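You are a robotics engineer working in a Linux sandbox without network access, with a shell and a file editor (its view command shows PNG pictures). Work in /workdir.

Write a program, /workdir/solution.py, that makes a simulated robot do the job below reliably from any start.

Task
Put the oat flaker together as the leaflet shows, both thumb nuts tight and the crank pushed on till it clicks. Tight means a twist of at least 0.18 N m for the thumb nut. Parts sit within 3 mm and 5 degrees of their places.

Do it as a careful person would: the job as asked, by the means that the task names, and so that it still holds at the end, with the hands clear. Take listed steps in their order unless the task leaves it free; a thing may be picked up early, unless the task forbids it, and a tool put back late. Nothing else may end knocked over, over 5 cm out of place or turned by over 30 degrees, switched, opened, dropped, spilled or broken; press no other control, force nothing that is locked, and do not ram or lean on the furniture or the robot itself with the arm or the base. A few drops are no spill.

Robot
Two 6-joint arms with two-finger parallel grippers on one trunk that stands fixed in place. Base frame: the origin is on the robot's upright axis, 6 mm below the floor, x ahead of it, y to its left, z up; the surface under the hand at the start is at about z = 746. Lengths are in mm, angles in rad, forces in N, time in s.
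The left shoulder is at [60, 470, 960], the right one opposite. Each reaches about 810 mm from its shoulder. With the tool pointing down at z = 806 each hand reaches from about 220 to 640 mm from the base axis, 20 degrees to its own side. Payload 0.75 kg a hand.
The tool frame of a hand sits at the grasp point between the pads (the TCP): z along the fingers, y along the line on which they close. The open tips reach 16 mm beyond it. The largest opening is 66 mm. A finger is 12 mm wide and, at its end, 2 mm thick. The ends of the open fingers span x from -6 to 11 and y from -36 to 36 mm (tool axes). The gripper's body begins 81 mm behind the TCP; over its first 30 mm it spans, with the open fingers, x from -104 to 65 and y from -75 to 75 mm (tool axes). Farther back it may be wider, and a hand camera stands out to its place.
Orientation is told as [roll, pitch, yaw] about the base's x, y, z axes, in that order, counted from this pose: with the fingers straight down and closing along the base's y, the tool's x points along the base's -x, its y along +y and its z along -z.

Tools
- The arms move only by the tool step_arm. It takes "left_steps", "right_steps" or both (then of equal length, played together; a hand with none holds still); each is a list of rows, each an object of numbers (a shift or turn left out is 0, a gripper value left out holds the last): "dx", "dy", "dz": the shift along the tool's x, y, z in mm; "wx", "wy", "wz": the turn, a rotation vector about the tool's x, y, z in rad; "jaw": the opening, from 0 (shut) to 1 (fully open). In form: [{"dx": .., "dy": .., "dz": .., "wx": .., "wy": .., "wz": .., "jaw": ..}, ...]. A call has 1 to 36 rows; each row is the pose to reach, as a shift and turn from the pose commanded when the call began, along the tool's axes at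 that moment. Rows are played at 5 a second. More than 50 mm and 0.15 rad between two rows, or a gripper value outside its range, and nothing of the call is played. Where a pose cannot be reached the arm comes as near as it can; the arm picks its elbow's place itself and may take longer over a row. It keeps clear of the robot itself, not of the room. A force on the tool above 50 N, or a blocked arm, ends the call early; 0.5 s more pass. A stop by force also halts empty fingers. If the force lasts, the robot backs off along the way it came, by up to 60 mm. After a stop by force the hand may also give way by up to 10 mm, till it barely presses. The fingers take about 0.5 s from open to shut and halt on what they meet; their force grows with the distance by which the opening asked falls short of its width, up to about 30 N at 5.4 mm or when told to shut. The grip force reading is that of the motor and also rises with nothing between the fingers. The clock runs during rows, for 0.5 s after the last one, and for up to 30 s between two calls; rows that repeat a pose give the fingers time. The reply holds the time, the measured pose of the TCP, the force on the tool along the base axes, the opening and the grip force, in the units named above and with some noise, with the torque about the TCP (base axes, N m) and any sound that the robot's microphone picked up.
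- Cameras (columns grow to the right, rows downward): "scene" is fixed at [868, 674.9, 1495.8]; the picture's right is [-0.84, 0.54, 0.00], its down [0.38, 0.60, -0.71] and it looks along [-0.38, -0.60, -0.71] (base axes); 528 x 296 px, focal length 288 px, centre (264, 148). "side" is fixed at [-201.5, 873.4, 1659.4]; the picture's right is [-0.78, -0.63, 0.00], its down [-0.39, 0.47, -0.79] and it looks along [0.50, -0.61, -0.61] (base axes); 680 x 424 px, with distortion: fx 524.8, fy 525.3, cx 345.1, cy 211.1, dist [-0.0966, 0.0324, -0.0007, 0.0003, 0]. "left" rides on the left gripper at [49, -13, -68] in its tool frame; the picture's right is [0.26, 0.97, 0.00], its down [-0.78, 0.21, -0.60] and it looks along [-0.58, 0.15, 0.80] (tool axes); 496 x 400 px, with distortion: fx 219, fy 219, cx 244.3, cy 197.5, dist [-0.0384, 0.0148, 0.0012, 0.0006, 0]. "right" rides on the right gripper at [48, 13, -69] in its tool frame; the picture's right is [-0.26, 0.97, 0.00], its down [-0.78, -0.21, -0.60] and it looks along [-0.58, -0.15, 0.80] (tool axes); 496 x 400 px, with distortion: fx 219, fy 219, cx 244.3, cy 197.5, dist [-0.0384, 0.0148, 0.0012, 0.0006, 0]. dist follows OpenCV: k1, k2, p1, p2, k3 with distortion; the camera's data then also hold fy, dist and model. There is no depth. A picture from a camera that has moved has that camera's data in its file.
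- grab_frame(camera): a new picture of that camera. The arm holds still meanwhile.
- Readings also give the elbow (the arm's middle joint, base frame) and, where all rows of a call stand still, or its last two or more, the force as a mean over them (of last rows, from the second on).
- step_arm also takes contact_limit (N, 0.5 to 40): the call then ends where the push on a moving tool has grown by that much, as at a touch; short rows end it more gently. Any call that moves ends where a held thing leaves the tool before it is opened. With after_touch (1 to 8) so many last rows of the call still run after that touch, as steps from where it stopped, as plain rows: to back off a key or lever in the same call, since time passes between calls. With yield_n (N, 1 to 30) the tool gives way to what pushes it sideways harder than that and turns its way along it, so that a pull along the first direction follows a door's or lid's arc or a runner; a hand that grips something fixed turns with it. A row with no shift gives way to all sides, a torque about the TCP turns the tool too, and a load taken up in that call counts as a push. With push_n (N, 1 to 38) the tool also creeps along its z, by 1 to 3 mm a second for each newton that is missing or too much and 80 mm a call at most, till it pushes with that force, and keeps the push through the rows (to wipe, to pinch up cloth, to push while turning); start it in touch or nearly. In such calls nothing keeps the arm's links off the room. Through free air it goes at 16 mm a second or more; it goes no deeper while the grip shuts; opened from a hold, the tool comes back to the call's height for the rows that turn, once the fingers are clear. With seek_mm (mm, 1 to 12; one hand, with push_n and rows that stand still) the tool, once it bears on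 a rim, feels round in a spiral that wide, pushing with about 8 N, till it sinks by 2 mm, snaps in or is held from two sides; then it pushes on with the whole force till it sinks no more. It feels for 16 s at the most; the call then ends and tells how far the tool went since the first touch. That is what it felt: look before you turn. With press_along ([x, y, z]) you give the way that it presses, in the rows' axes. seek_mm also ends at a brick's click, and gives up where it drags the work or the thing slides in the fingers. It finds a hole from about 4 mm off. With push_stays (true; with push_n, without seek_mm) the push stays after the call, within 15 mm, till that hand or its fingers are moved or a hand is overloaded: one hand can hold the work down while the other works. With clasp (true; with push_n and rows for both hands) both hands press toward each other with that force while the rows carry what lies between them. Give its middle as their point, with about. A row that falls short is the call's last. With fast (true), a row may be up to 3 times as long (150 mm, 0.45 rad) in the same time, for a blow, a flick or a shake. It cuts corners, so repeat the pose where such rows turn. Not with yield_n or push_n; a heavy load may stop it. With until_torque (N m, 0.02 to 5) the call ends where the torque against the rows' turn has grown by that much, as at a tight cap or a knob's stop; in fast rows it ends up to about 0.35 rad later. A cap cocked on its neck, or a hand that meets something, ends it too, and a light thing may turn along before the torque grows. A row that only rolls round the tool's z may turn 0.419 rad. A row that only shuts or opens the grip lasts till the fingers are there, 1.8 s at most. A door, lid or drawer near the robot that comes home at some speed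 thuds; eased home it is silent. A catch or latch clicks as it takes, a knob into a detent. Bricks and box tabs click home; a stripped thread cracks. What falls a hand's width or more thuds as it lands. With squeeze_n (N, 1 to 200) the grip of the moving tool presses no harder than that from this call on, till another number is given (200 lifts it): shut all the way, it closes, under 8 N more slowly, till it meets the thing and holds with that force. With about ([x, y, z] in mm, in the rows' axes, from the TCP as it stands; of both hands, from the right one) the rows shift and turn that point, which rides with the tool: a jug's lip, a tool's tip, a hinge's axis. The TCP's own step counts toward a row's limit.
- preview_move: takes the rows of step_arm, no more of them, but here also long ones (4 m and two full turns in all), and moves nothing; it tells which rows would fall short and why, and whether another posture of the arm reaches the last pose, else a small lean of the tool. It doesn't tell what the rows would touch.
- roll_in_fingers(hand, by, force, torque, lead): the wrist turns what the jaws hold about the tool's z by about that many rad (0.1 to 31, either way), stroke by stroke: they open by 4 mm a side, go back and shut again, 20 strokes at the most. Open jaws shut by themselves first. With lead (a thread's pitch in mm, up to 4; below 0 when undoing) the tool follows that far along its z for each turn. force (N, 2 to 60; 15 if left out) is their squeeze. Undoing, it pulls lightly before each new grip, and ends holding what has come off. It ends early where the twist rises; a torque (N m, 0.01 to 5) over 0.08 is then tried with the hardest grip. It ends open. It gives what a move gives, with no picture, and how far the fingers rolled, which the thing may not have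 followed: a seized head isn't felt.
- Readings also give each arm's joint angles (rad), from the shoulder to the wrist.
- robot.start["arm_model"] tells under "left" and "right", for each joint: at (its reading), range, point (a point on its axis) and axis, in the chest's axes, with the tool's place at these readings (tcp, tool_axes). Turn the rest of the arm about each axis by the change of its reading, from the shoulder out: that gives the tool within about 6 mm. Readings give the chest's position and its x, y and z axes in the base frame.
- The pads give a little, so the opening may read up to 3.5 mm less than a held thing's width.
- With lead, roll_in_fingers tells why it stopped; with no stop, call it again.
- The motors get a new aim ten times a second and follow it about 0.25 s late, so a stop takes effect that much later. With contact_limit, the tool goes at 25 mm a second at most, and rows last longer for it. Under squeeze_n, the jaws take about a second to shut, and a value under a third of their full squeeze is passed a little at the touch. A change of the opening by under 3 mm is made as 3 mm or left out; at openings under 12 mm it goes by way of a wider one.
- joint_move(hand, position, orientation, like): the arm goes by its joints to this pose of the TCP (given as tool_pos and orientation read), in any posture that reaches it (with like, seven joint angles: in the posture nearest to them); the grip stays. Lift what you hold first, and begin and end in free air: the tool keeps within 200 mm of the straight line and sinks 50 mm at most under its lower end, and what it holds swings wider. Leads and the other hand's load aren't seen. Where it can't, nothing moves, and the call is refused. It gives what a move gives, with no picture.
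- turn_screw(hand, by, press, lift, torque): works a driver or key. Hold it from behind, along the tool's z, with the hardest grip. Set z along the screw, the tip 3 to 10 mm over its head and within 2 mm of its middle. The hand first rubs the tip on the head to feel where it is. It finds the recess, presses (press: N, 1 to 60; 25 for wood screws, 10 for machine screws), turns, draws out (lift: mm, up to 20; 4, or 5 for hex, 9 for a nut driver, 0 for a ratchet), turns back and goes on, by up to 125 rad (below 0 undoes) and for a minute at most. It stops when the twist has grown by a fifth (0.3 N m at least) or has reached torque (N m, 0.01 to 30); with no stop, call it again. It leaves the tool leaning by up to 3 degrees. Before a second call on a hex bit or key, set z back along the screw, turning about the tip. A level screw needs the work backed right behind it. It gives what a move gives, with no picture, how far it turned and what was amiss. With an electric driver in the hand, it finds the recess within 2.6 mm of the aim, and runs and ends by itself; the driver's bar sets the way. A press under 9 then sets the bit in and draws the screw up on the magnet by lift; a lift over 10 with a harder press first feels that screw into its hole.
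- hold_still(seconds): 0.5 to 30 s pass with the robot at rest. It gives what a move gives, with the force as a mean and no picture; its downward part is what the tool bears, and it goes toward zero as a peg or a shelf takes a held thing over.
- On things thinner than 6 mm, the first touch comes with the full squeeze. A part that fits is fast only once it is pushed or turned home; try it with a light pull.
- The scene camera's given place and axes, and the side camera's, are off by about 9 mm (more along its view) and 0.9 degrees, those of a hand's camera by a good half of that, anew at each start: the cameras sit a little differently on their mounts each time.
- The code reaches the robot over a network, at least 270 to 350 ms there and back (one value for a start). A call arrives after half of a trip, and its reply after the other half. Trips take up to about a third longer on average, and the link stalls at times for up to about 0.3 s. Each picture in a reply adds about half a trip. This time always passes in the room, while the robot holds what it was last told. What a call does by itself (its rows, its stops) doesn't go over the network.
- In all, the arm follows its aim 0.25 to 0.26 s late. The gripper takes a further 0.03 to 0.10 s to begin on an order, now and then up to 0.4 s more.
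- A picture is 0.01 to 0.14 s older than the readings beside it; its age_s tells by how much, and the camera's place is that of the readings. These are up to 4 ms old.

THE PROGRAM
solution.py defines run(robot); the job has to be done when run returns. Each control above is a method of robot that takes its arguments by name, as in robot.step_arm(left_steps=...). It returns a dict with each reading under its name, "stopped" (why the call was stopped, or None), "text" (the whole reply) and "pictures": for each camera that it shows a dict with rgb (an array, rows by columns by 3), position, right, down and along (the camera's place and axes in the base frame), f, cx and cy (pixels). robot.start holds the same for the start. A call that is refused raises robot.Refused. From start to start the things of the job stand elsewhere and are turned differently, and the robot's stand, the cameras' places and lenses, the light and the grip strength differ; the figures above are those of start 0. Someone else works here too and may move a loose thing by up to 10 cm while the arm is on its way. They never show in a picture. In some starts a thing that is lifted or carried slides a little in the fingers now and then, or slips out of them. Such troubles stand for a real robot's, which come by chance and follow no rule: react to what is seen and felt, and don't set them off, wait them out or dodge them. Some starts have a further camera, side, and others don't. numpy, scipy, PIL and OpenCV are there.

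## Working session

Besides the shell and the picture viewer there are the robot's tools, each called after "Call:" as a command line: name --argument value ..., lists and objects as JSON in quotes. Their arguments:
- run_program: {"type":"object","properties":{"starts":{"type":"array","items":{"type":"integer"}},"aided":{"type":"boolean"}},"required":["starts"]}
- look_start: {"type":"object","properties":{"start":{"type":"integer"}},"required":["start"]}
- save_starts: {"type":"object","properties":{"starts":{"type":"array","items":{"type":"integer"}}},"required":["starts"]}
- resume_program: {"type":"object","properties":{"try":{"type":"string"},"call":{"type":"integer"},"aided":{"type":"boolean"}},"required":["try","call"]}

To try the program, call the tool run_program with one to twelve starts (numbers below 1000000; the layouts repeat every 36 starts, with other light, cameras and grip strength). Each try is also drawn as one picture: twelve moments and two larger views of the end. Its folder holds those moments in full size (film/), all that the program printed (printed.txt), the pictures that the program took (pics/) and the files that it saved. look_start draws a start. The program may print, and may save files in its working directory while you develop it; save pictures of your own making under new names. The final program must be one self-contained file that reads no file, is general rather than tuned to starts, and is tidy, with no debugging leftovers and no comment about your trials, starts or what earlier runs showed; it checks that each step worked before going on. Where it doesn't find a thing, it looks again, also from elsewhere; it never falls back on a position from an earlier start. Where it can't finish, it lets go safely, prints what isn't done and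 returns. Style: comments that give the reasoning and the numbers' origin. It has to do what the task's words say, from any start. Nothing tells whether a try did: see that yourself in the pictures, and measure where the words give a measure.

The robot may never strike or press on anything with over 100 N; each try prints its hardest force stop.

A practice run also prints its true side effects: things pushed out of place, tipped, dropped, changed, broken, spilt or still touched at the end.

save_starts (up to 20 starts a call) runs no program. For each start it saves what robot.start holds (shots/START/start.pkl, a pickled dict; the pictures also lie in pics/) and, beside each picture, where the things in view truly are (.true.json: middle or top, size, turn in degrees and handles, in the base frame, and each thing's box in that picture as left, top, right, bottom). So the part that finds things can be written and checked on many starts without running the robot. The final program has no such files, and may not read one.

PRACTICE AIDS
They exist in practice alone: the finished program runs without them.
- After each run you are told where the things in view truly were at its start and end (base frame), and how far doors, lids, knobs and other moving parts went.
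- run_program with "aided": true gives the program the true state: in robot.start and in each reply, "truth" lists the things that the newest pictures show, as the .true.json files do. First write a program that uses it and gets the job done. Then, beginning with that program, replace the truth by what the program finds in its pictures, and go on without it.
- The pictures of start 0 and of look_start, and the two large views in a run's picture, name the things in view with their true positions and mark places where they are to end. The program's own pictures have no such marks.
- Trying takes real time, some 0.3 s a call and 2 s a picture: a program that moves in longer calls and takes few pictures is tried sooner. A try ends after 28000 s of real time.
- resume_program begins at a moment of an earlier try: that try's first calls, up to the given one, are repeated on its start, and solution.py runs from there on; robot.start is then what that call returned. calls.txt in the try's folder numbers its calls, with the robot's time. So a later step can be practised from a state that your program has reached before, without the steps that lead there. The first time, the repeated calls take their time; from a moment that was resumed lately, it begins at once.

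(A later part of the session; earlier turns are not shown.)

```bash
cd /workdir; cat src/j_scout.py src/l_steps.py src/z_run.py
```

```text
# ---------------------------------------------------------------- seeing the work

# On which side of the base each kind of part is laid out, and how many there are.
KIT = {"side": ("left", 2), "plate": ("left", 1), "cup": ("left", 1), "clamp": ("left", 2), "block": ("left", 2),
       "nut": ("left", 2), "brush": ("left", 1), "lid": ("right", 1), "hopper": ("right", 1),
       "long roller": ("right", 1), "short roller": ("right", 1), "crank": ("right", 1)}


class Scout:
    """Finds the base, the trays and the parts, and keeps the belief about them fresh."""

    def __init__(self, belief, room, arms):
        self.belief, self.room, self.arms = belief, room, arms
        self.base, self.seated = None, dict.fromkeys(HANDS, 0)
        self.lost_at, self.strayed = None, False  # where something was last missed, and whether the base was

    def of_kind(self, *kinds):
        return [body for body in self.belief.bodies if body.kind in kinds]

    @property
    def trays(self):
        return self.of_kind("left tray", "right tray")

    @property
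    def flaker(self):
        return [self.base] + [body for body in self.belief.bodies if body.fitted]

    @property
    def loose(self):
        return [body for body in self.of_kind(*KIT) if not body.fitted and not body.hand]

    def lacks(self, kind):
        return len(self.of_kind(kind)) < KIT[kind][1]

    def on_base(self, point):
        return carry(self.base.T, np.multiply(point, self.belief.size))

    def floor_under(self, points):
        """The height of the table, a tray's floor or the base under each point."""
        size, height = self.belief.size, np.zeros(len(points))
        for body, half, high in [(tray, TRAY, TRAY_FLOOR) for tray in self.trays] + [(self.base, BASE, BASE_HIGH)]:
            height[(np.abs(carry(inv(body.T), points)[:, :2]) < half * size).all(1)] = high
        return self.base.T[2, 3] + (height - BASE_HIGH) * size

    def check_seat(self, arm, pic):
        """The open fingers in the picture tell how the camera sits on the hand."""
        belief, hand = self.belief, arm.hand
        if self.seated[hand] < 3 and arm.width > 65.5:
            M, H = belief.sight(hand, arm.tool, belief.tool_rows(hand), sized=False)
            match = Match(pic, open_fingers(), M, 1.0, H @ belief.P @ H.T + belief.FLOOR / 4, tries=8)
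            if match.share > .6 and match.surprise < 5:
                belief.accept(match, M, H, 1.0)
                self.seated[hand] += 1

    def refresh(self, arm, pic, body, extra=None):
        """Takes in a body if the picture shows it about where it is expected.

        Gives True if so, False if it is plainly not there, and None if the picture can't tell.
        """
        match, usual = self.belief.match(arm.hand, pic, body, extra), LOOKS[body.kind][2]
        if match.share > .7 * usual and match.length > (45 if match.seen > .2 else 450) and match.surprise < 5:
            if extra is not None:
                self.belief.loosen(body, extra)
            self.belief.take(arm.hand, body, match)
            return True
        return False if match.seen > .6 and match.length > 60 and match.all_round < .5 * usual else None

    def track_flaker(self, arm, pic):
        """The base stands loose, so where it isn't as expected it may have slid, with all that is on it."""
        slid = (7, 7, .1, .001, .001, .07)
        match = self.belief.match(arm.hand, pic, self.base, slid, tries=8)
        if match.share > .55 and match.all_round > .45 and match.seen > .35 and match.surprise < 5:
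            self.belief.jolt(self.flaker, slid)
            self.belief.take(arm.hand, self.base, match)
            return True
        return False

    def find_flaker(self, arm):
        """Seeks the base from above, up to 140 mm from where it was."""
        belief, start = self.belief, self.base.T
        for turn, tilt in ((0, 20), (-.7, 25), (.5, 10), (-.3, 40)):
            for view in self.outlook(arm, self.base.T[:3, 3], 380, turn, tilt, bare=True):
                rough = view.guesses("base", np.eye(4), spots_about(start, (140, 140), 7),
                                     yaw_of(start) + np.arange(-54, 55, 6) * DEG, np.ones_like(view.colour["warm"]))
                for T in distinct(self.base.shape, rough, 8) + [start]:
                    motion = T @ inv(self.base.T)
                    for body in self.flaker:
                        body.T = motion @ body.T
                    if self.track_flaker(arm, view.pic):
                        self.strayed = False
                        return
        raise Trouble("the base is not to be seen")

    def glance(self, arm):
        """A picture, with the camera's place checked against the flaker's large parts."""
        pic, marks = arm.look(), [body for body in self.flaker if body.kind in ("side", "plate")]
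        self.check_seat(arm, pic)
        there = self.refresh(arm, pic, self.base)
        if not any([there or self.track_flaker(arm, pic)] + [self.refresh(arm, pic, body) for body in marks]):
            matches = [self.belief.match(arm.hand, pic, body) for body in [self.base] + marks]
            length, found = sum(m.length for m in matches), sum(m.length * m.share for m in matches)
            self.strayed |= there is False or length > 500 and found < .22 * length
        return pic

    def review(self, arm, pic):
        """Checks the loose things near the camera, and forgets those that are gone."""
        eye = self.belief.camera(arm.hand)[:3, 3]
        for body in sorted(self.trays + self.loose, key=lambda b: -b.shape.radius):
            if np.linalg.norm(body.T[:3, 3] - eye) < 300 + body.shape.radius:
                if self.refresh(arm, pic, body) is False and not self.refresh(arm, pic, body, (7, 7, 3, .05, .05, .2)):
                    self.forget(body)

    def confirm(self):
        if self.lost_at is not None or self.strayed:
            raise Trouble("things are not where they were")

    def forget(self, body):
        self.lost_at = self.belief.where(body)[:3, 3]
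        self.belief.bodies.remove(body)

    def find_base(self):
        arm, belief = self.arms["right"], self.belief
        for x, y in ((370, -85), (300, -130), (340, -20), (400, -200), (450, -150), (300, -60)):
            arm.travel(pose((x, y, 1070), leaning(.3, 20 * DEG)))
            pic = arm.look()
            self.check_seat(arm, pic)
            view = View(belief, "right", pic)
            # the table is at about 746, give or take the robot's stand and the uncorrected arm
            rough = view.guesses("base", np.eye(4), spots_about(pose((490, -60, 760)), (200, 240), 8),
                                 np.arange(-24, 25, 6) * DEG, view.unexplained())
            P = np.diag(np.square((12, 12, 20, .05, .05, .06)))
            matches = [view.match(SHAPES["base"], T, P) for T in distinct(SHAPES["base"], rough, 6)]
            for match in sorted(matches, key=lambda m: -m.share):
                if match.share > .5 and match.seen > .6 and view.paint("base", match) > .6:
                    T = view.camera @ match.T
                    self.base = belief.add(Body("base", level(T[:3, 3], yaw_of(T))), (40, 40, 30, .0005, .0005, .15))
                    belief.take("right", self.base, match)
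                    self.room.frame = self.base.T
                    return
        raise Trouble("the base is not to be seen")

    def calibrate(self, arm):
        """Views of the base from several sides tell the joints' zero errors apart from the base's place."""
        self.arms[OTHER[arm.hand]].park()
        inward, good, self.room.unseen = -SIDE[arm.hand], 0, 170
        for turn, tilt, roll in ((0, 25, 0), (.7, 5, 0), (-.8, 35, 0), (-.2, 55, 1.3), (.3, 45, -1), (-.4, 15, .5),
                                 (0, 40, 0), (.5, 25, 0)):
            arm.view(self.on_base((0, 0, 40)), 215, turn * inward, tilt * DEG, roll * inward)
            pic = arm.look()
            self.check_seat(arm, pic)
            match = self.belief.match(arm.hand, pic, self.base, tries=4 if good > 1 else 12)
            if match.share > .52 and match.seen > .5:
                self.belief.take(arm.hand, self.base, match)
                self.room.frame = self.base.T
                good += 1
            if good >= 5:
                return
        if good < 3:
            raise Trouble(f"the {arm.hand} camera can't make out the base")

    def green_oblong(self, views, side):
        """The tray's pose on that side of the base that covers most green and least bare table, and how much."""
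        step, half = 5, 90
        centre = self.room.frame @ pose((60, side * 500, -BASE_HIGH))
        spots = spots_about(centre, (step * half,) * 2, step) + TRAY_FLOOR * Z
        votes, voters = np.zeros(len(spots)), np.full(len(spots), 1e-3)
        for view in views:
            points = carry(view.back, spots)
            shown = view.shows(points, view.robot)
            votes += shown * view.lookup(view.colour["green"] - .7 * view.colour["pale"], points)
            voters += shown
        plan, best = (votes / voters).reshape(2 * half + 1, -1).astype(np.float32), (-np.inf, None)
        box = tuple(round(length * self.belief.size / step) for length in 2 * TRAY[::-1])
        for degrees in range(-88, 90, 2):
            askew = cv2.warpAffine(plan, cv2.getRotationMatrix2D((half, half), -degrees, 1), plan.shape)
            _, most, _, (v, u) = cv2.minMaxLoc(cv2.blur(askew, box, borderType=cv2.BORDER_CONSTANT))
            if most > best[0]:
                best = most, centre @ level(0 * Z, degrees * DEG) @ pose(step * np.array([u - half, v - half, 0]))
        return best

    def seek_tray(self, views, hand):
        """Takes in that side's tray if the views bear it out; gives where it most likely is."""
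        kind = hand + " tray"
        if self.of_kind(kind):
            return self.of_kind(kind)[0].T
        cover, T = self.green_oblong(views, SIDE[hand])
        sighting = Sighting(kind, T, (6, 6, 1.5, .004, .004, .03), views)
        if cover > .3 and sighting.merit > .55:
            self.belief.add(Body(kind, sighting.T), (2, 2, 1, .003, .003, .008))
        return T if cover > .15 else self.room.frame @ pose((-30, SIDE[hand] * 320, -BASE_HIGH))

    def seek(self, views, kind, fallen):
        """Finds as many parts of a kind as are missing, on the table and the trays; gives the doubtful ones."""
        # small parts may stand aslant on a tray's rim
        shape, lean = SHAPES[kind], .2 if kind in ("nut", "cup") else .1 if fallen else .05
        spread, hunches = (4, 4, 3, lean, lean, .15), []
        for view in views[::-1]:
            if not self.lacks(kind):
                break
            if (kind, fallen) not in view.leads:
                under = level(view.camera[:3, 3] + 100 * view.camera[:3, 2])
                spots = spots_about(under, (340, 340), 4 if shape.radius < 40 else 6)
                # the cradles hold the rollers 4 mm above the floor
                spots[:, 2] = self.floor_under(spots) + 4 * ("roller" in kind)
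                spots = spots[carry(inv(self.room.frame), spots)[:, 0] > -240]
                free = view.unexplained([self.base] * fallen)
                rough = [guess for rest, yaws in rests(kind, self.belief.size, fallen)
                         for guess in view.guesses(kind, rest, spots, yaws, free)]
                view.leads[kind, fallen] = [T for T in distinct(shape, rough, 8 if fallen else 5)
                                            if Sighting(kind, T, spread, [view]).merit > .3]
            order = sorted(views, key=lambda other: other is not view)
            sightings = [Sighting(kind, T, spread, order) for T in view.leads[kind, fallen]]
            # some parts look much the same upside down, which is far less likely
            up = rests(kind, 1)[0][0][2, :3]
            for best in sorted(sightings, key=lambda s: .15 * (s.T[2, :3] @ up < .7) - s.merit):
                if best.merit > .4 and self.lacks(kind) and self.room.free(shape, best.T, self.trays) > -3:
                    if best.merit > .72:
                        self.belief.add(Body(kind, best.T), (3, 3, 2, .05, .05, .05))
                    else:
                        hunches.append(best)
        return hunches

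    def outlook(self, arm, point, distance, turn, tilt, bare=False):
        """A view of the point from above all that is not yet found, in a list; none if there is no way.

        Unless it is `bare`, what is known is checked in it.
        """
        self.room.unseen = 50 + max([SHAPES[kind].high[2] for kind in filter(self.lacks, KIT)] + [210 * bare])
        try:
            arm.view(point, distance, yaw_of(self.room.frame) - arm.heading(point) + SIDE[arm.hand] * turn, tilt * DEG)
        except NoWay:
            return []
        finally:
            self.room.unseen = 0
        pic = arm.look() if bare else self.glance(arm)
        if not bare:
            self.review(arm, pic)
        return [View(self.belief, arm.hand, pic)]

    def survey(self, hand, kinds, near=None):
        """Looks about a point, or that side's tray, till no part of these kinds is missing; says if none is."""
        arm, views, inspected = self.arms[hand], [], []
        self.arms[OTHER[hand]].park()
        outlooks = [(-100, -70, -.3, 0), (-100, 100, .2, 0), (80, 100, .4, 10), (80, -70, -.4, 10), (-10, 10, .9, 25),
                    (-10, 10, -.8, 25), (-170, 10, 0, -10), (170, 10, 0, 15), (-20, -170, -.6, 5), (-20, 200, .6, 5)]
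        if near is not None:
            outlooks = [(0, 0, -.4, 5), (0, 0, .6, 15)] + outlooks
        for i, (ahead, out, turn, tilt) in enumerate(outlooks):
            tray = self.seek_tray(views if i >= 4 else [], hand)
            point = (tray[:3, 3] if near is None else near) + self.room.frame[:3, :3] @ [ahead, SIDE[hand] * out, 0]
            views = views[-5:] + self.outlook(arm, point, 300, turn, tilt)
            if i >= 3:
                self.seek_tray(views, hand)
            if i < 1 or i < 6 and not self.of_kind(hand + " tray"):
                continue
            fallen = near is not None or i >= 7
            hunches = [hunch for kind in kinds for hunch in self.seek(views, kind, fallen)]
            for hunch in sorted(hunches, key=lambda h: -h.merit):
                point = hunch.T[:3, 3]
                if (self.lacks(hunch.kind) and self.room.free(SHAPES[hunch.kind], hunch.T, self.trays) > -3
                        and len(inspected) < i + 2 and all(np.linalg.norm(point - p) > 25 for p in inspected)):
                    inspected.append(point)
                    close = self.outlook(arm, point, 190, -.5, 5) + self.outlook(arm, point, 190, .5, 15)
                    for kind in kinds:
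                        self.seek(close, kind, fallen)
            if not any(map(self.lacks, kinds)):
                return True
        return False

    def find_again(self):
        """Seeks what is missing: first where something was lost, then about the trays and the base."""
        places = [(KIT[kind][0], None) for kind in filter(self.lacks, KIT)][:1]
        if self.lost_at is not None and len(self.trays) == 2:
            places.insert(0, ("left" if self.lost_at[1] > 0 else "right", np.r_[self.lost_at[:2], self.room.table]))
        places += [(hand, self.on_base(-BASE_HIGH * Z)) for hand in HANDS] + [(hand, None) for hand in HANDS]
        for hand, near in places:
            if any(map(self.lacks, KIT)):
                self.survey(hand, list(filter(self.lacks, KIT)), near)
        self.lost_at = None

    def watch(self, arm, body):
        """Takes an idle arm's camera to where it best sees a part on the flaker, from its own side or the front."""
        T, size, camera = self.belief.where(body), self.belief.size, self.belief.camera(arm.hand)
        covers = [(shape, inv(camera @ U), scale) for shape, U, scale, _ in self.belief.covers(arm.hand, [body])]
        # what matters is the end of the part that goes in first
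        points = body.shape.filling[np.argsort(np.linalg.norm(body.shape.filling, axis=1))[:40]]
        points = carry(T, points * size)

        def toll(place):
            hidden = [shape.hides(carry(back, place[:3, 3]) / scale, carry(back, points) / scale)
                      for shape, back, scale in covers]
            return 5 * np.any(hidden, 0).mean()

        turn = yaw_of(self.base.T) - SIDE[arm.hand] * 65 * DEG - arm.heading(T[:3, 3])
        with contextlib.suppress(NoWay):
            arm.view(.8 * T[:3, 3] + .2 * self.base.T[:3, 3], 170 + body.shape.radius, turn, 45 * DEG, toll=toll)


# ---------------------------------------------------------------- the leaflet

GROOVE, RECESS, BLOCK_Z = 6.5, 5.0, 80.0
AXLE_Z, CLAMP_Z = BLOCK_Z + SEAT_FLOOR + SHAFT, BLOCK_Z + BLOCK_HIGH
PLATE_Z = CLAMP_Z + CLAMP_HIGH
NUT_Z = PLATE_Z + PLATE_HIGH
HOPPER_Z = NUT_Z - 15
THREAD = 6.1  # how far above its seat a nut's thread takes; the pitch is 1 mm
END_PLAY = 2.8  # how far a roller can slide either way between the blocks


class Step:
    """A part's seat on the base.  It comes in against `way`, and meets its guide `mouth` before the seat.

    `drop` is how far before the seat it may be let go, where the fingers have no room to go on.
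    """

    def __init__(self, kind, seat, mouth, drop=0.0, way=Z):
        self.kind, self.seat, self.mouth, self.drop, self.way = kind, np.array(seat, float), mouth, drop, way
        self.name = kind if KIT[kind][1] == 1 else ("left " if seat[1] > 0 else "right ") + kind
        self.body = None  # the part, once it has come to its guide
        self.done, self.turns = False, 0.0

    def place(self, scout):
        return scout.base.T @ pose(self.seat * scout.belief.size)

    def poses(self, scout, height=0.0):
        """The poses in which the part is that far from its seat; the crank may point any way."""
        T = self.place(scout) @ pose(height * self.way)
        return turned(T, *((Y, 0) if self.kind == "crank" else SYMMETRY[self.kind]))

    def ends(self, scout):
        """The poses in which the part may be let go, and its straight way out from there."""
        return self.poses(scout, self.drop), scout.base.T[:3, :3] @ self.way * (self.mouth * scout.belief.size + 12)

    def miss(self, scout, T):
        """How far a pose is from the seat: along the way, across it, and by what angle."""
        local, (axis, steps) = inv(self.place(scout)) @ T, SYMMETRY[self.kind]
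        if steps == 2:
            angle = min(np.linalg.norm(gap(T, seat)[3:]) for seat in self.poses(scout))
        else:
            axis = Y if self.kind == "crank" else axis
            angle = math.acos(np.clip(axis @ local[:3, :3] @ axis, -1, 1))
        return local[:3, 3] @ self.way, np.linalg.norm(np.cross(local[:3, 3], self.way)), angle

    def near(self, scout, T):
        """Whether a part at T is in its guide, or lies over it."""
        height, aside, _ = self.miss(scout, T)
        return aside < 30 and -8 < height < self.mouth + 25


def leaflet():
    def pair(kind, z, drop=0.0):
        return [Step(kind, (0, y, z), ROD_TOP - z, drop) for y in (ROD_Y, -ROD_Y)]

    # The two rollers are one step; with the rear one in first, the hand can lean away from it.
    return ([Step("cup", (0, 0, -RECESS), RECESS)] + pair("side", -GROOVE) + pair("block", BLOCK_Z)
            + [Step("short roller", (SEAT_X, 0, AXLE_Z), 10, 2), Step("long roller", (-SEAT_X, 0, AXLE_Z), 10, 2)]
            + pair("clamp", CLAMP_Z, 3) + [Step("plate", (0, 0, PLATE_Z), ROD_TOP - PLATE_Z)] + pair("nut", NUT_Z, THREAD)
            + [Step("hopper", (0, 0, HOPPER_Z), 15), Step("lid", (0, 0, HOPPER_Z + 79), 7),
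               Step("crank", (-SEAT_X, -76, AXLE_Z), 15.4 + END_PLAY, END_PLAY, -Y), Step("brush", SOCKET, 21.7)])


# ---------------------------------------------------------------- the job

class Job:
    ATTEMPTS = 9  # for each step; a part may have to be set down and taken anew up to three times

    def __init__(self, robot):
        self.belief = Belief()
        self.room = Room(self.belief)
        self.arms = {hand: Arm(robot, self.belief, self.room, hand) for hand in HANDS}
        self.scout = Scout(self.belief, self.room, self.arms)
        self.fitter, self.steps, self.doubts = Fitter(self.scout), leaflet(), []
        self.arms["left"].note(robot.start)
        for hand, arm in self.arms.items():
            arm.aim = self.belief.q[hand].copy()

    def prepare(self):
        scout = self.scout
        for hand, arm in self.arms.items():
            arm.jump(joints_for(hand, PARKED[hand]))
        self.persist(scout.find_base)
        for hand in ("right", "left"):
            self.persist(scout.calibrate, self.arms[hand])
            self.persist(scout.survey, hand, [kind for kind in KIT if KIT[kind][0] == hand])

    @staticmethod
    def persist(look, *arguments):
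        for _ in range(2):
            with contextlib.suppress(Trouble):
                return look(*arguments)
        return look(*arguments)

    def fetch(self, step):
        """Takes a part of the step's kind one leg on: to its seat, or to a spot from which it can be taken better."""
        scout, fitter = self.scout, self.fitter
        bodies = [body for body in scout.loose if body.kind == step.kind]
        bodies = [body for body in bodies if step.near(scout, body.T)] or bodies
        legs = [Planner(scout, body).first_leg(step) for body in bodies]
        if not any(legs):
            legs = [Planner(scout, body, bold=True).first_leg(step) for body in bodies]
        if not any(legs):
            # they may have been seen wrongly
            for body in bodies:
                scout.forget(body)
            raise NoWay(f"no grip takes a {step.kind} to its place" if legs else f"no {step.kind} is to be seen")
        leg = min(filter(None, legs), key=lambda leg: leg.cost)
        arm = fitter.take(leg)
        planner = Planner(scout, leg.body)
        seat = planner.best_pose([planner.seat(step)] * (leg.spot is None))
        if seat is None:
            fitter.set_down(arm, leg.spot)
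            return arm
        guide = fitter.offer(arm, step, seat)
        if step.kind == "crank":
            Press(guide).run()
        else:
            fitter.insert(guide)
        fitter.let_go(arm)
        return arm

    def attempt(self, step):
        scout, fitter = self.scout, self.fitter
        arm = min(self.arms.values(), key=lambda a: np.linalg.norm(gap(a.tool, scout.base.T)[:3]))
        if scout.strayed:
            self.arms[OTHER[arm.hand]].park()
            scout.find_flaker(arm)
        if scout.lost_at is not None or not step.body and not any(body.kind == step.kind for body in scout.loose):
            scout.find_again()
        if not step.body:
            arm = self.fetch(step)
        if step.body and step.kind == "nut":
            fitter.verify(arm, step, max(0, THREAD - step.turns))
            spanner = Spanner(fitter, step)
            tight, arm = spanner.run(), spanner.arm
            LOG('TWIST', tight, step.turns, spanner.arm.hand, spanner.tilt / DEG, len(spanner.axes))
            self.doubts += [f"the {step.name} wasn't felt to get tight"] * (not tight)
        if step.body:
            fitter.verify(arm, step)
            step.done = True

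    def recover(self, step):
        """Gets both hands empty and clear, the idle one first, and notes a part that has fallen."""
        for arm in sorted(self.arms.values(), key=lambda a: bool(a.load)):
            for _ in range(3):
                with contextlib.suppress(Trouble):
                    self.fitter.clear(arm, step)
                    break
            # what fell over its guide may have dropped in, so that is looked for there first
            if arm.dropped and arm.dropped is not step.body:
                self.scout.forget(arm.dropped)
            arm.dropped = None
        step.turns *= bool(step.body)

    def work(self):
        """Each part goes on top of the last, so the work ends at a step that can't be done."""
        for step in self.steps:
            for _ in range(self.ATTEMPTS):
                try:
                    if not step.done and not any(arm.load for arm in self.arms.values()):
                        self.attempt(step)
                except Trouble as trouble:
                    LOG('TROUBLE', trouble)
                    self.recover(step)
            if not step.done:
                return

    def finish(self):
        for arm in self.arms.values():
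            with contextlib.suppress(Trouble):
                arm.park()
        undone = [step.name for step in self.steps if not step.done]
        print("Not fitted: " + ", ".join(undone) if undone else "The oat flaker is together", *self.doubts, sep="; ")


def run(robot):
    job = Job(robot)
    try:
        job.prepare()
        job.work()
    except Trouble as trouble:
        print(trouble)
    job.finish()
```

```bash
cd /workdir; cat src/k_plan.py src/n_nut.py src/o_crank.py
```

```text
# ---------------------------------------------------------------- choosing a grip

PAD = np.array([3.2, 0, 11])  # the middle of what grips, in the tool frame: the fingers touch near their tips
LIFT = 45  # clears the pegs and holders on the trays
# Where a part may be pinched: the point between the pads, the line on which they close, the
# width there, and what it costs beside the best place.  The dearest are for parts that have fallen over.
PINCHES = {
    "side": [((0, 0, 76), Y, 18, 0), ((46, 0, 105), Y, 18, 6), ((46, 0, 50), Y, 18, 6), ((46, 0, 100), X, 18.2, 6)],
    "nut": [((0, 0, 12), X, 25, 0), ((0, 0, 15), X, 25, 2)],
    "block": [((0, 0, 11), Y, 18, 0), ((0, 0, 15), Y, 18, 1), ((29, 0, 14), Y, 18, 5), ((0, 0, 9.8), Z, BLOCK_HIGH, 5)],
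    "clamp": [((0, 0, 10), Y, 18, 0), ((0, 0, 13), Y, 18, 1.5), ((24, 0, 11), Y, 18, 4), ((0, 0, 8), Z, CLAMP_HIGH, 5)],
    "plate": [((0, y, 8.5), X, 53.8, y / 70) for y in (0, 30, 55)] + [((21.9, 0, 8.5), X, 10.8, 2.5)],
    "cup": [((0, 0, 44), X, 55, 0), ((26, 0, 44), X, 3, .8)], "brush": [((0, 0, 66), X, 15, 0)],
    "long roller": [((0, -1, 0), X, 34, 0)], "short roller": [((0, 0, 0), X, 34, 0)],
    "hopper": [((46.6, 0, 76), X, 3, 0)], "lid": [((0, 0, 31), X, 24, 0)],
    "crank": [((0, -5.5, 0), rot(a * DEG * Y) @ Z, 21.6, abs(a) / 25) for a in (0, 15, -15, 30, -30)]
    + [((0, -36, -72), Z, 21.6, 3)],
}


def grips_for(kind, size):
    """All ways of holding a kind of part: the tool's pose in the part's frame, the width and the cost."""
    found, part = [], (SHAPES[kind], np.eye(4), size)
    for point, axis, width, cost in PINCHES[kind]:
        first = Y if axis[2] else -Z
        # the wall of a hollow can only be reached from above its rim
        wall = width < 12
        leans = np.arange(-45, 46, 7.5) if wall else np.arange(-180, 180, 7.5)
        for lean, sign in itertools.product(leans * DEG, (1, -1)):
            z = rot(lean * axis) @ first
            R = np.c_[np.cross(sign * axis, z), sign * axis, z]
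            G = pose(np.multiply(point, size) - R @ PAD, R)
            shapes = Room.hand_shapes(width * size + 6)[2 * wall:]
            if all(apart(shape, (G @ T)[None], 1, *part, 5)[0] > margin + .5 for shape, T, margin in shapes):
                # seen end on, the brush is only a ragged tuft
                end_on = kind == "brush" and abs(unit(carry(G, (48, 0, -70)) - carry(G, PAD))[2]) > .94
                found.append((G, width * size, cost + 2.5 * end_on))
    return found


def withdrawn(tools, distance):
    """Tool poses drawn back and up, in the plane between the fingers."""
    y, z = tools[..., :3, 1], tools[..., :3, 2]
    back = tools.copy()
    back[..., :3, 3] += distance * unit(Z - y[..., 2:] * y - z)
    return back


class Stop:
    """A place where a part is taken up or set down, with the cost of each grip there for each hand.

    `poses` are the part's equivalent poses, `lift` is its straight way out and `spare` how much
    wider than the part the fingers open.  Closing fingers turn a loose part square to themselves,
    so the hand may come askew by one of the `twists`.  Room is checked only for grips that a plan would use.
    """

    def __init__(self, planner, poses, lift, spare, twists=(0 * Z,)):
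        self.planner, self.poses, self.lift, self.spare = planner, poses, lift, spare
        square = poses[None] @ planner.grips[:, None] @ pose(PAD)
        self.tools = np.tile(square, (1, len(twists), 1, 1))
        self.tools[..., :3, :3] = np.concatenate([rot(twist) @ square[..., :3, :3] for twist in twists], 1)
        self.tools = self.tools @ pose(-PAD)
        skews = np.repeat(np.linalg.norm(twists, axis=1), len(poses))
        self.spans = planner.widths[:, None] + 16 * skews
        down = -self.tools[..., 2, 2]
        fit = down > .25
        self.costs = np.full((2,) + down.shape, np.inf)
        self.checked = np.zeros(self.costs.shape, bool)
        for cost, hand in zip(self.costs, HANDS):
            # upright is steadiest
            cost[fit] = strain(hand, self.way(self.tools[fit]), planner.slack).max(0) + 1.5 * (1 - down[fit])
            cost += planner.tolls[:, None] / 2 + skews / (8 * DEG)

    def way(self, tools):
        lifts = [np.pad(t * self.lift[:, None], ((0, 1), (3, 0))) for t in (0, .5, 1)]
        return np.array([tools + lift for lift in lifts] + [withdrawn(tools, 25), withdrawn(tools, 55)])

    def check(self, side, grip):
        """Adds the cost of tight room to that grip's best poses; says if there was any left to check."""
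        costs, checked, planner = self.costs[side, grip], self.checked[side, grip], self.planner
        if checked[costs.argmin()] or costs.min() == np.inf:
            return False
        some = [i for i in np.argsort(costs) if np.isfinite(costs[i]) and not checked[i]][:6]
        tools = self.way(self.tools[grip, some]).reshape(-1, 4, 4)
        opening = min(66, self.spans[grip, some].max() + self.spare)
        any_gap = planner.room.clearance(HANDS[side], tools, opening, but=[planner.body], cap=3, alone=True)
        loose_gap = planner.room.beside(tools, opening, planner.neighbours, 12)
        any_gap, loose_gap = (g.reshape(-1, len(some)).min(0) for g in (any_gap, loose_gap))
        tight = .25 * (3 - any_gap) ** 1.5 + 2.5 * (1 - loose_gap / 12) ** 2
        costs[some] += np.where(any_gap > -.5 - 2 * planner.slack, tight, np.inf)
        checked[some] = True
        return True


class Planner:
    """Finds the hand and grip that take a part to its seat, if need be by way of spots on the table.

    For a part that is held there is only the grip it has.  Then, and if `bold`, the limits are taken less strictly.
    """

    REGRIP = 3.0  # the cost of setting a part down and taking it anew

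    def __init__(self, scout, body, bold=False):
        self.scout, self.room, self.body, self.size = scout, scout.room, body, scout.belief.size
        self.slack = bold or bool(body.hand)
        grips = [(inv(body.T), scout.belief.jaws[body.hand], 0)] if body.hand else grips_for(body.kind, self.size)
        self.grips, self.widths, self.tolls = (np.array(column) for column in zip(*grips))
        self.neighbours = [(b.shape, b.T, self.size) for b in scout.loose if b is not body]

    def stop_at(self, T, twists=(0 * Z,), lift=LIFT * Z):
        return Stop(self, turned(T, *SYMMETRY[self.body.kind]), lift, 10, twists)

    def twists(self):
        """A light bar turns readily on the table.  If need be any part is turned, or tipped toward a shoulder."""
        skews = (0, 8, -8, 16, -16, 24, -24) if self.slack or self.body.kind in ("block", "clamp") else (0,)
        tips = [a * unit(np.cross(self.body.T[:3, 3] - SHOULDER[hand], Z)) for hand in HANDS for a in (10, 20)]
        return [(a * Z + tip) * DEG for a in skews[:1 + 6 * SYMMETRY[self.body.kind][1]] for tip in [0] + tips * self.slack]

    def seat(self, step):
        stop = Stop(self, *step.ends(self.scout), 4)
        if step.kind == "crank":
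            # it is pushed by its hub, and the left hand has to hold against that
            stop.costs[HANDS.index("left")] = stop.costs[:, self.grips[:, 2, 3] < -40] = np.inf
        return stop

    def spots(self):
        """Free places on the table before the base, where both arms reach, and on the trays."""
        body, scout, found = self.body, self.scout, []
        ways = [way for way in rests(body.kind, self.size, True) if np.abs(way[0][2, :3]).max() > .99]
        fallen = np.abs(scout.belief.where(body)[2, :3] - ways[0][0][2, :3]).max() > .75
        points = carry(self.room.frame, [(-140, y, 0) for y in (0, 50, -50, 100, -100)]
                       + [(x, y, 0) for x in (-120, -40, 40) for y in (240, -240)])
        points[:, 2] = scout.floor_under(points)
        for point, (rest, yaws) in itertools.product(points, ways if fallen else ways[:1]):
            for yaw in np.arange(0, yaws[-1] + .01, 30 * DEG):
                T = level(point, yaw) @ rest
                if self.room.free(body.shape, T, [body] + scout.trays) > 12 and self.room.free(body.shape, T, [body]) > 1:
                    found.append(self.stop_at(T))
        return found

    @classmethod
    def cheapest(cls, start, spots, goal):
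        """The cost and the legs (from, to, hand's number, grip) of the best way, as far as costs are known."""
        holding, ways = start.costs.min(2), []
        there = np.array([spot.costs.min(2) for spot in spots])
        came, best = [], (np.inf, [])
        for _ in range(4 if spots else 1):
            total = holding + goal.costs.min(2)
            if total.min() < best[0]:
                grip, to, legs = np.unravel_index(total.argmin(), total.shape), goal, []
                for taken_at, put_with in zip(came[::-1], ways[::-1]):
                    legs.insert(0, (spots[taken_at[grip]], to, *grip))
                    to, grip = legs[0][0], np.unravel_index(put_with[taken_at[grip]], total.shape)
                best = total.min(), [(start, to, *grip)] + legs
            if spots:
                put = (holding + there).reshape(len(spots), -1)
                taken = there + put.min(1)[:, None, None] + cls.REGRIP
                ways.append(put.argmin(1))
                came.append(taken.argmin(0))
                holding = taken.min(0)
        return best

    def first_leg(self, step):
        """The first move on the cheapest way of a part that lies in the room."""
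        goal, spots = self.seat(step), []
        start = self.stop_at(self.body.T, self.twists(), goal.lift if step.near(self.scout, self.body.T) else LIFT * Z)
        while True:
            cost, legs = self.cheapest(start, spots, goal)
            if any(stop.check(side, grip) for *ends, side, grip in legs for stop in ends):
                continue
            if cost > self.REGRIP + .5 and not spots and (spots := self.spots()):
                continue
            if not legs:
                return None
            _, to, side, grip = legs[0]
            best = grip, start.costs[side, grip].argmin()
            return Leg(cost, self.body, HANDS[side], start.tools[best], self.grips[grip], self.widths[grip],
                       start.spans[best], start.lift, None if to is goal else to.poses[0])

    def best_pose(self, stops):
        """The easiest pose at any of these stops for the part that is held; None if there is none."""
        side = HANDS.index(self.body.hand)
        while stops:
            stop = min(stops, key=lambda s: s.costs[side, 0].min())
            if not stop.check(side, 0):
                costs = stop.costs[side, 0]
                return stop.poses[costs.argmin()] if costs.min() < np.inf else None
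        return None


# `tool` is where the hand takes the part, `span` how wide that is to the open fingers, `grip`
# how it then holds it, and `spot` None if it goes to its seat.
Leg = collections.namedtuple("Leg", "cost body hand tool grip width span lift spot")

# ---------------------------------------------------------------- the thumb nuts

class Spanner:
    """Runs a nut down its rod and tightens it, in strokes about the rod.

    Mostly the rod is too far off for an upright hand, so the hand leans and swings round it.
    With the full squeeze, a tight nut may turn the whole flaker on the table.  So the nut is run
    down with a light squeeze, at which the pads slip first, and tightened in very short strokes.
    """

    TIGHT = .18  # N m
    LIGHT = 12  # N: the pads then slip at 0.1 to 0.3 N m
    FEWEST, MOST = 4.7, 8.0  # the turns that a thread may take

    def __init__(self, fitter, step):
        self.fitter, self.scout, self.belief, self.step, self.body = fitter, fitter.scout, fitter.belief, step, step.body
        sweeps = [(self.sweep(arm, tilt), tilt, arm) for arm in fitter.arms.values() for tilt in np.arange(0, 61, 7.5) * DEG]
        self.axes, self.tilt, self.arm = max(sweeps, key=lambda s: len(s[0]) * (1 - s[1] / 3))
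        if len(self.axes) < 5:
            raise NoWay(f"no hand can turn the {step.name}")
        self.width, self.friction = 25 * self.belief.size, []
        self.at = self.middle = len(self.axes) // 2

    @property
    def height(self):
        return max(0.0, THREAD - self.step.turns)

    def tools(self, axes, sink=0.0):
        head = carry(self.step.place(self.scout), (self.height + 12 * self.belief.size - sink) * Z)
        return np.array([pose(head - R @ PAD, R) for R in axes])

    def sweep(self, arm, tilt):
        """The tool's axes, 10 degrees apart, along the longest clockwise stroke with that lean."""
        heading = arm.heading(self.body.T[:3, 3])
        axes = np.array([leaning(heading - a * DEG, tilt) for a in range(-140, 141, 10)])
        tools, middle = self.tools(axes), len(axes) // 2
        fine = (strain(arm.hand, tools) < 2.2) & np.isfinite(strain(arm.hand, withdrawn(tools[middle], 55)))
        # where the wrist is nearly straight, or a joint at the end of its range, the arm would have to flip over
        fine &= np.abs(np.gradient(joints_for(arm.hand, tools), axis=0)).max(1) < .4
        if fine.any():
            fine[fine] = arm.room.clearance(arm.hand, tools[fine], 40, but=[self.body, self.scout.base], alone=True) > 1
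        first, last = middle - np.argmin(np.r_[fine[middle::-1], 0]), middle + np.argmin(np.r_[fine[middle:], 0])
        return axes[first + 1:last]

    def swing(self, to, opening, sink=0.0):
        """Sets the fingers and swings the hand; gives the torque on it about the rod, as the last joint feels it."""
        arm, marks = self.arm, np.linspace(self.at, to, abs(to - self.at) + 1).round().astype(int)
        path = arm.path_through(self.tools(self.axes[marks], sink))
        if path is None:
            raise NoWay(f"the {arm.hand} arm can't swing round the {self.step.name}")
        wait, arm.opening, self.at = 2 * (opening != arm.opening), opening, to
        reply = arm.follow(path, 20, free=bool(opening), rest=1, wait=wait)
        if not opening and abs(arm.width - self.width) > 5:
            raise Trouble(f"the fingers have lost the {self.step.name}")
        return -(reply[arm.hand + "_moment"] @ arm.tool[:3, 2]) / math.cos(self.tilt)

    def back(self, to, look):
        """Swings back with open fingers, which tells the wrist's own friction."""
        self.friction.append(-self.swing(to, self.width + 12))
        if look:
            self.scout.glance(self.arm)
            self.scout.confirm()
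            self.arm.approach(self.tools(self.axes)[to], 2)

    def turn(self, to, squeeze):
        """Turns the nut and gives the twist that is felt.  At first a light push helps the thread to take."""
        turns, self.arm.squeeze = (to - self.at) / 36, squeeze
        self.belief.jolt(self.scout.flaker, (.5, .5, .05, .0005, .0005, .006))
        twist = self.swing(to, 0, 2 if self.height > 3 else .3) - np.mean(self.friction)
        self.step.turns += turns
        LOG('STROKE', 'turns %.2f twist %.2f friction %.2f' % (self.step.turns, twist, self.friction[-1]), squeeze)
        return twist

    def run_down(self, snug):
        """Turns lightly till that twist is felt three times running, or the thread must be used up."""
        last, twists = len(self.axes) - 1, [0, 0, 0]
        while self.step.turns < self.MOST and min(twists[-3:]) < snug:
            # pads that slip a long way roll off the nut, so near the end the strokes are short
            short = self.step.turns + last / 36 > self.FEWEST
            self.back(self.middle - 2 if short else 0, len(self.friction) % 5 == 0)
            twists.append(self.turn(self.middle + 2 if short else last, self.LIGHT) * short)

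    def tighten(self):
        """Says whether the twist was felt, or was seen to turn the flaker, which takes over 0.3 N m.

        A leaning hand's reading is off by up to 0.3 N m, so it only counts for much once the thread is used up.
        """
        twists, yaw = [], yaw_of(self.scout.base.T)
        doubt = .3 * math.tan(self.tilt) * (self.step.turns < self.MOST)
        self.back(self.middle, True)
        for _ in range(9):
            twists.append(self.turn(self.middle + 1, Arm.FULL))
            self.belief.jolt(self.scout.flaker, (2, 2, .05, .0005, .0005, .06))
            self.back(self.middle, True)
            if yaw - yaw_of(self.scout.base.T) > 3 * DEG or len(twists) > 3 and np.mean(twists[-3:]) > self.TIGHT + .06 + doubt:
                return True
        return np.mean(sorted(twists)[-3:]) > self.TIGHT + doubt

    def run(self):
        """Says whether the nut is known to be tight."""
        arm = self.arm
        self.fitter.arms[OTHER[arm.hand]].park()
        arm.opening = self.width + 12
        arm.travel(withdrawn(self.tools(self.axes)[self.middle], 30))
        self.scout.glance(arm)
        self.scout.confirm()
        arm.slide(self.tools(self.axes)[self.middle], 6)
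        try:
            for snug in (.08, np.inf):
                self.run_down(snug)
                if tight := self.tighten():
                    break
        finally:
            arm.squeeze = Arm.FULL
        arm.withdraw()
        return tight


# ---------------------------------------------------------------- the crank

class Press:
    """Pushes the crank on till it clicks.

    That takes more than the loose base stands, so the shut left fingers hold against the shaft's
    other end.  They also keep the roller at the right end of its play, which leaves the fingers
    on the hub room beside the top plate.
    """

    YIELD = 1 / np.array([60, 265, 227, 78, 150, 10.4])  # rad for each N m: how far a blocked joint's aim must lead
    LEAD = 3.0  # N, by which the left hand pushes harder: the roller slides at 2 and the base at about 12

    def __init__(self, guide):
        self.guide, self.scout, self.arm, self.other = guide, guide.scout, guide.arm, guide.scout.arms["left"]
        self.stands = {}

    @property
    def axis(self):
        return self.scout.base.T[:3, 1]

    def bracing(self, R, back):
        """The left tool's pose with the upper edge of its tips that far from the shaft's end, when that is flush."""
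        return pose(self.scout.on_base((-SEAT_X, ROD_Y + 9, AXLE_Z)) + back * self.axis - R @ TIP_NEAR, R)

    def brace(self):
        other, yaw = self.other, yaw_of(self.scout.base.T)
        axes = np.array([leaning(yaw - turn * DEG, tilt * DEG) for turn in (90, 75, 60, 45) for tilt in (55, 65, 75, 85)])
        near, far = (np.array([self.bracing(R, back) for R in axes]) for back in (5, 25))
        costs = np.maximum(strain("left", near), strain("left", far)) + 2 * axes[:, :, 2] @ self.axis
        costs[other.room.clearance("left", near, 0, but=self.scout.of_kind("long roller"), cap=3) < 1.5] = np.inf
        if costs.min() == np.inf:
            raise NoWay("the left hand can't reach the shaft's end")
        R, other.opening = axes[costs.argmin()], 0.0
        other.travel(self.bracing(R, 25))
        self.scout.glance(other)
        self.scout.confirm()
        other.approach(self.bracing(R, 9), 1.5, across=self.axis)
        other.slide(self.bracing(R, -2), 2, free=False, rest=1)
        self.stands[other] = shifted(other.tool, -self.axis)
        self.squeeze([1, 1])
        LOG('BRACE', gap(other.tool, self.bracing(R, 0))[:3], R[:, 2])

    def squeeze(self, forces):
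        """Presses along the shaft with one force for each row.  The aims lead in the joints, as the arms yield there."""
        moves = {}
        for arm, T in self.stands.items():
            q = joints_for(arm.hand, T)
            rest, per_newton = arm.aims_for([q])[0][0], self.YIELD * (self.axis @ jacobian(arm.hand, q)[:3]) / 1000
            moves[arm] = [rest + per_newton * (force if arm is self.arm else -force - self.LEAD) for force in forces]
        list(moves)[-1].play(moves, fast=True)

    @property
    def clicked(self):
        return "snap" in self.arm.heard or "click" in self.arm.heard

    def run(self):
        guide, arm = self.guide, self.arm
        self.brace()
        arm.heard = ""
        guide.enter(guide.mouth)
        guide.push(END_PLAY + 1)
        # in short pulses, as an arm that stays far behind its aim for 0.6 s counts as blocked
        for force in (8, 11, 14, 17, 20, 23, 26, 29, 32, 32):
            if not self.clicked:
                self.stands[arm] = pose(arm.tool[:3, 3] + 1.5 * self.axis, guide.tool(0)[:3, :3])
                with contextlib.suppress(Stopped):
                    self.squeeze([5, force, force, 4, 1])
                LOG('PRESS', force, guide.reached, arm.width)
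        self.other.slide(shifted(self.other.tool, 25 * self.axis), 6, free=False)
        self.other.park()
        self.scout.belief.jolt(self.scout.flaker, (2, 2, .1, .001, .001, .02))
        guide.fitter.check_load(arm)
        if not self.clicked:
            guide.push(END_PLAY + 12)  # a light pull, in case the click wasn't heard
            LOG('PULL', guide.reached)
            if guide.reached > END_PLAY + 2:
                raise Trouble("the crank doesn't click")
        # back to the middle of the roller's play
        for beyond in np.arange(0, 12, 1.5):
            if guide.reached > .4:
                guide.push(-beyond)
        LOG('SEAT', 'crank', 'height %.1f' % guide.reached)
```

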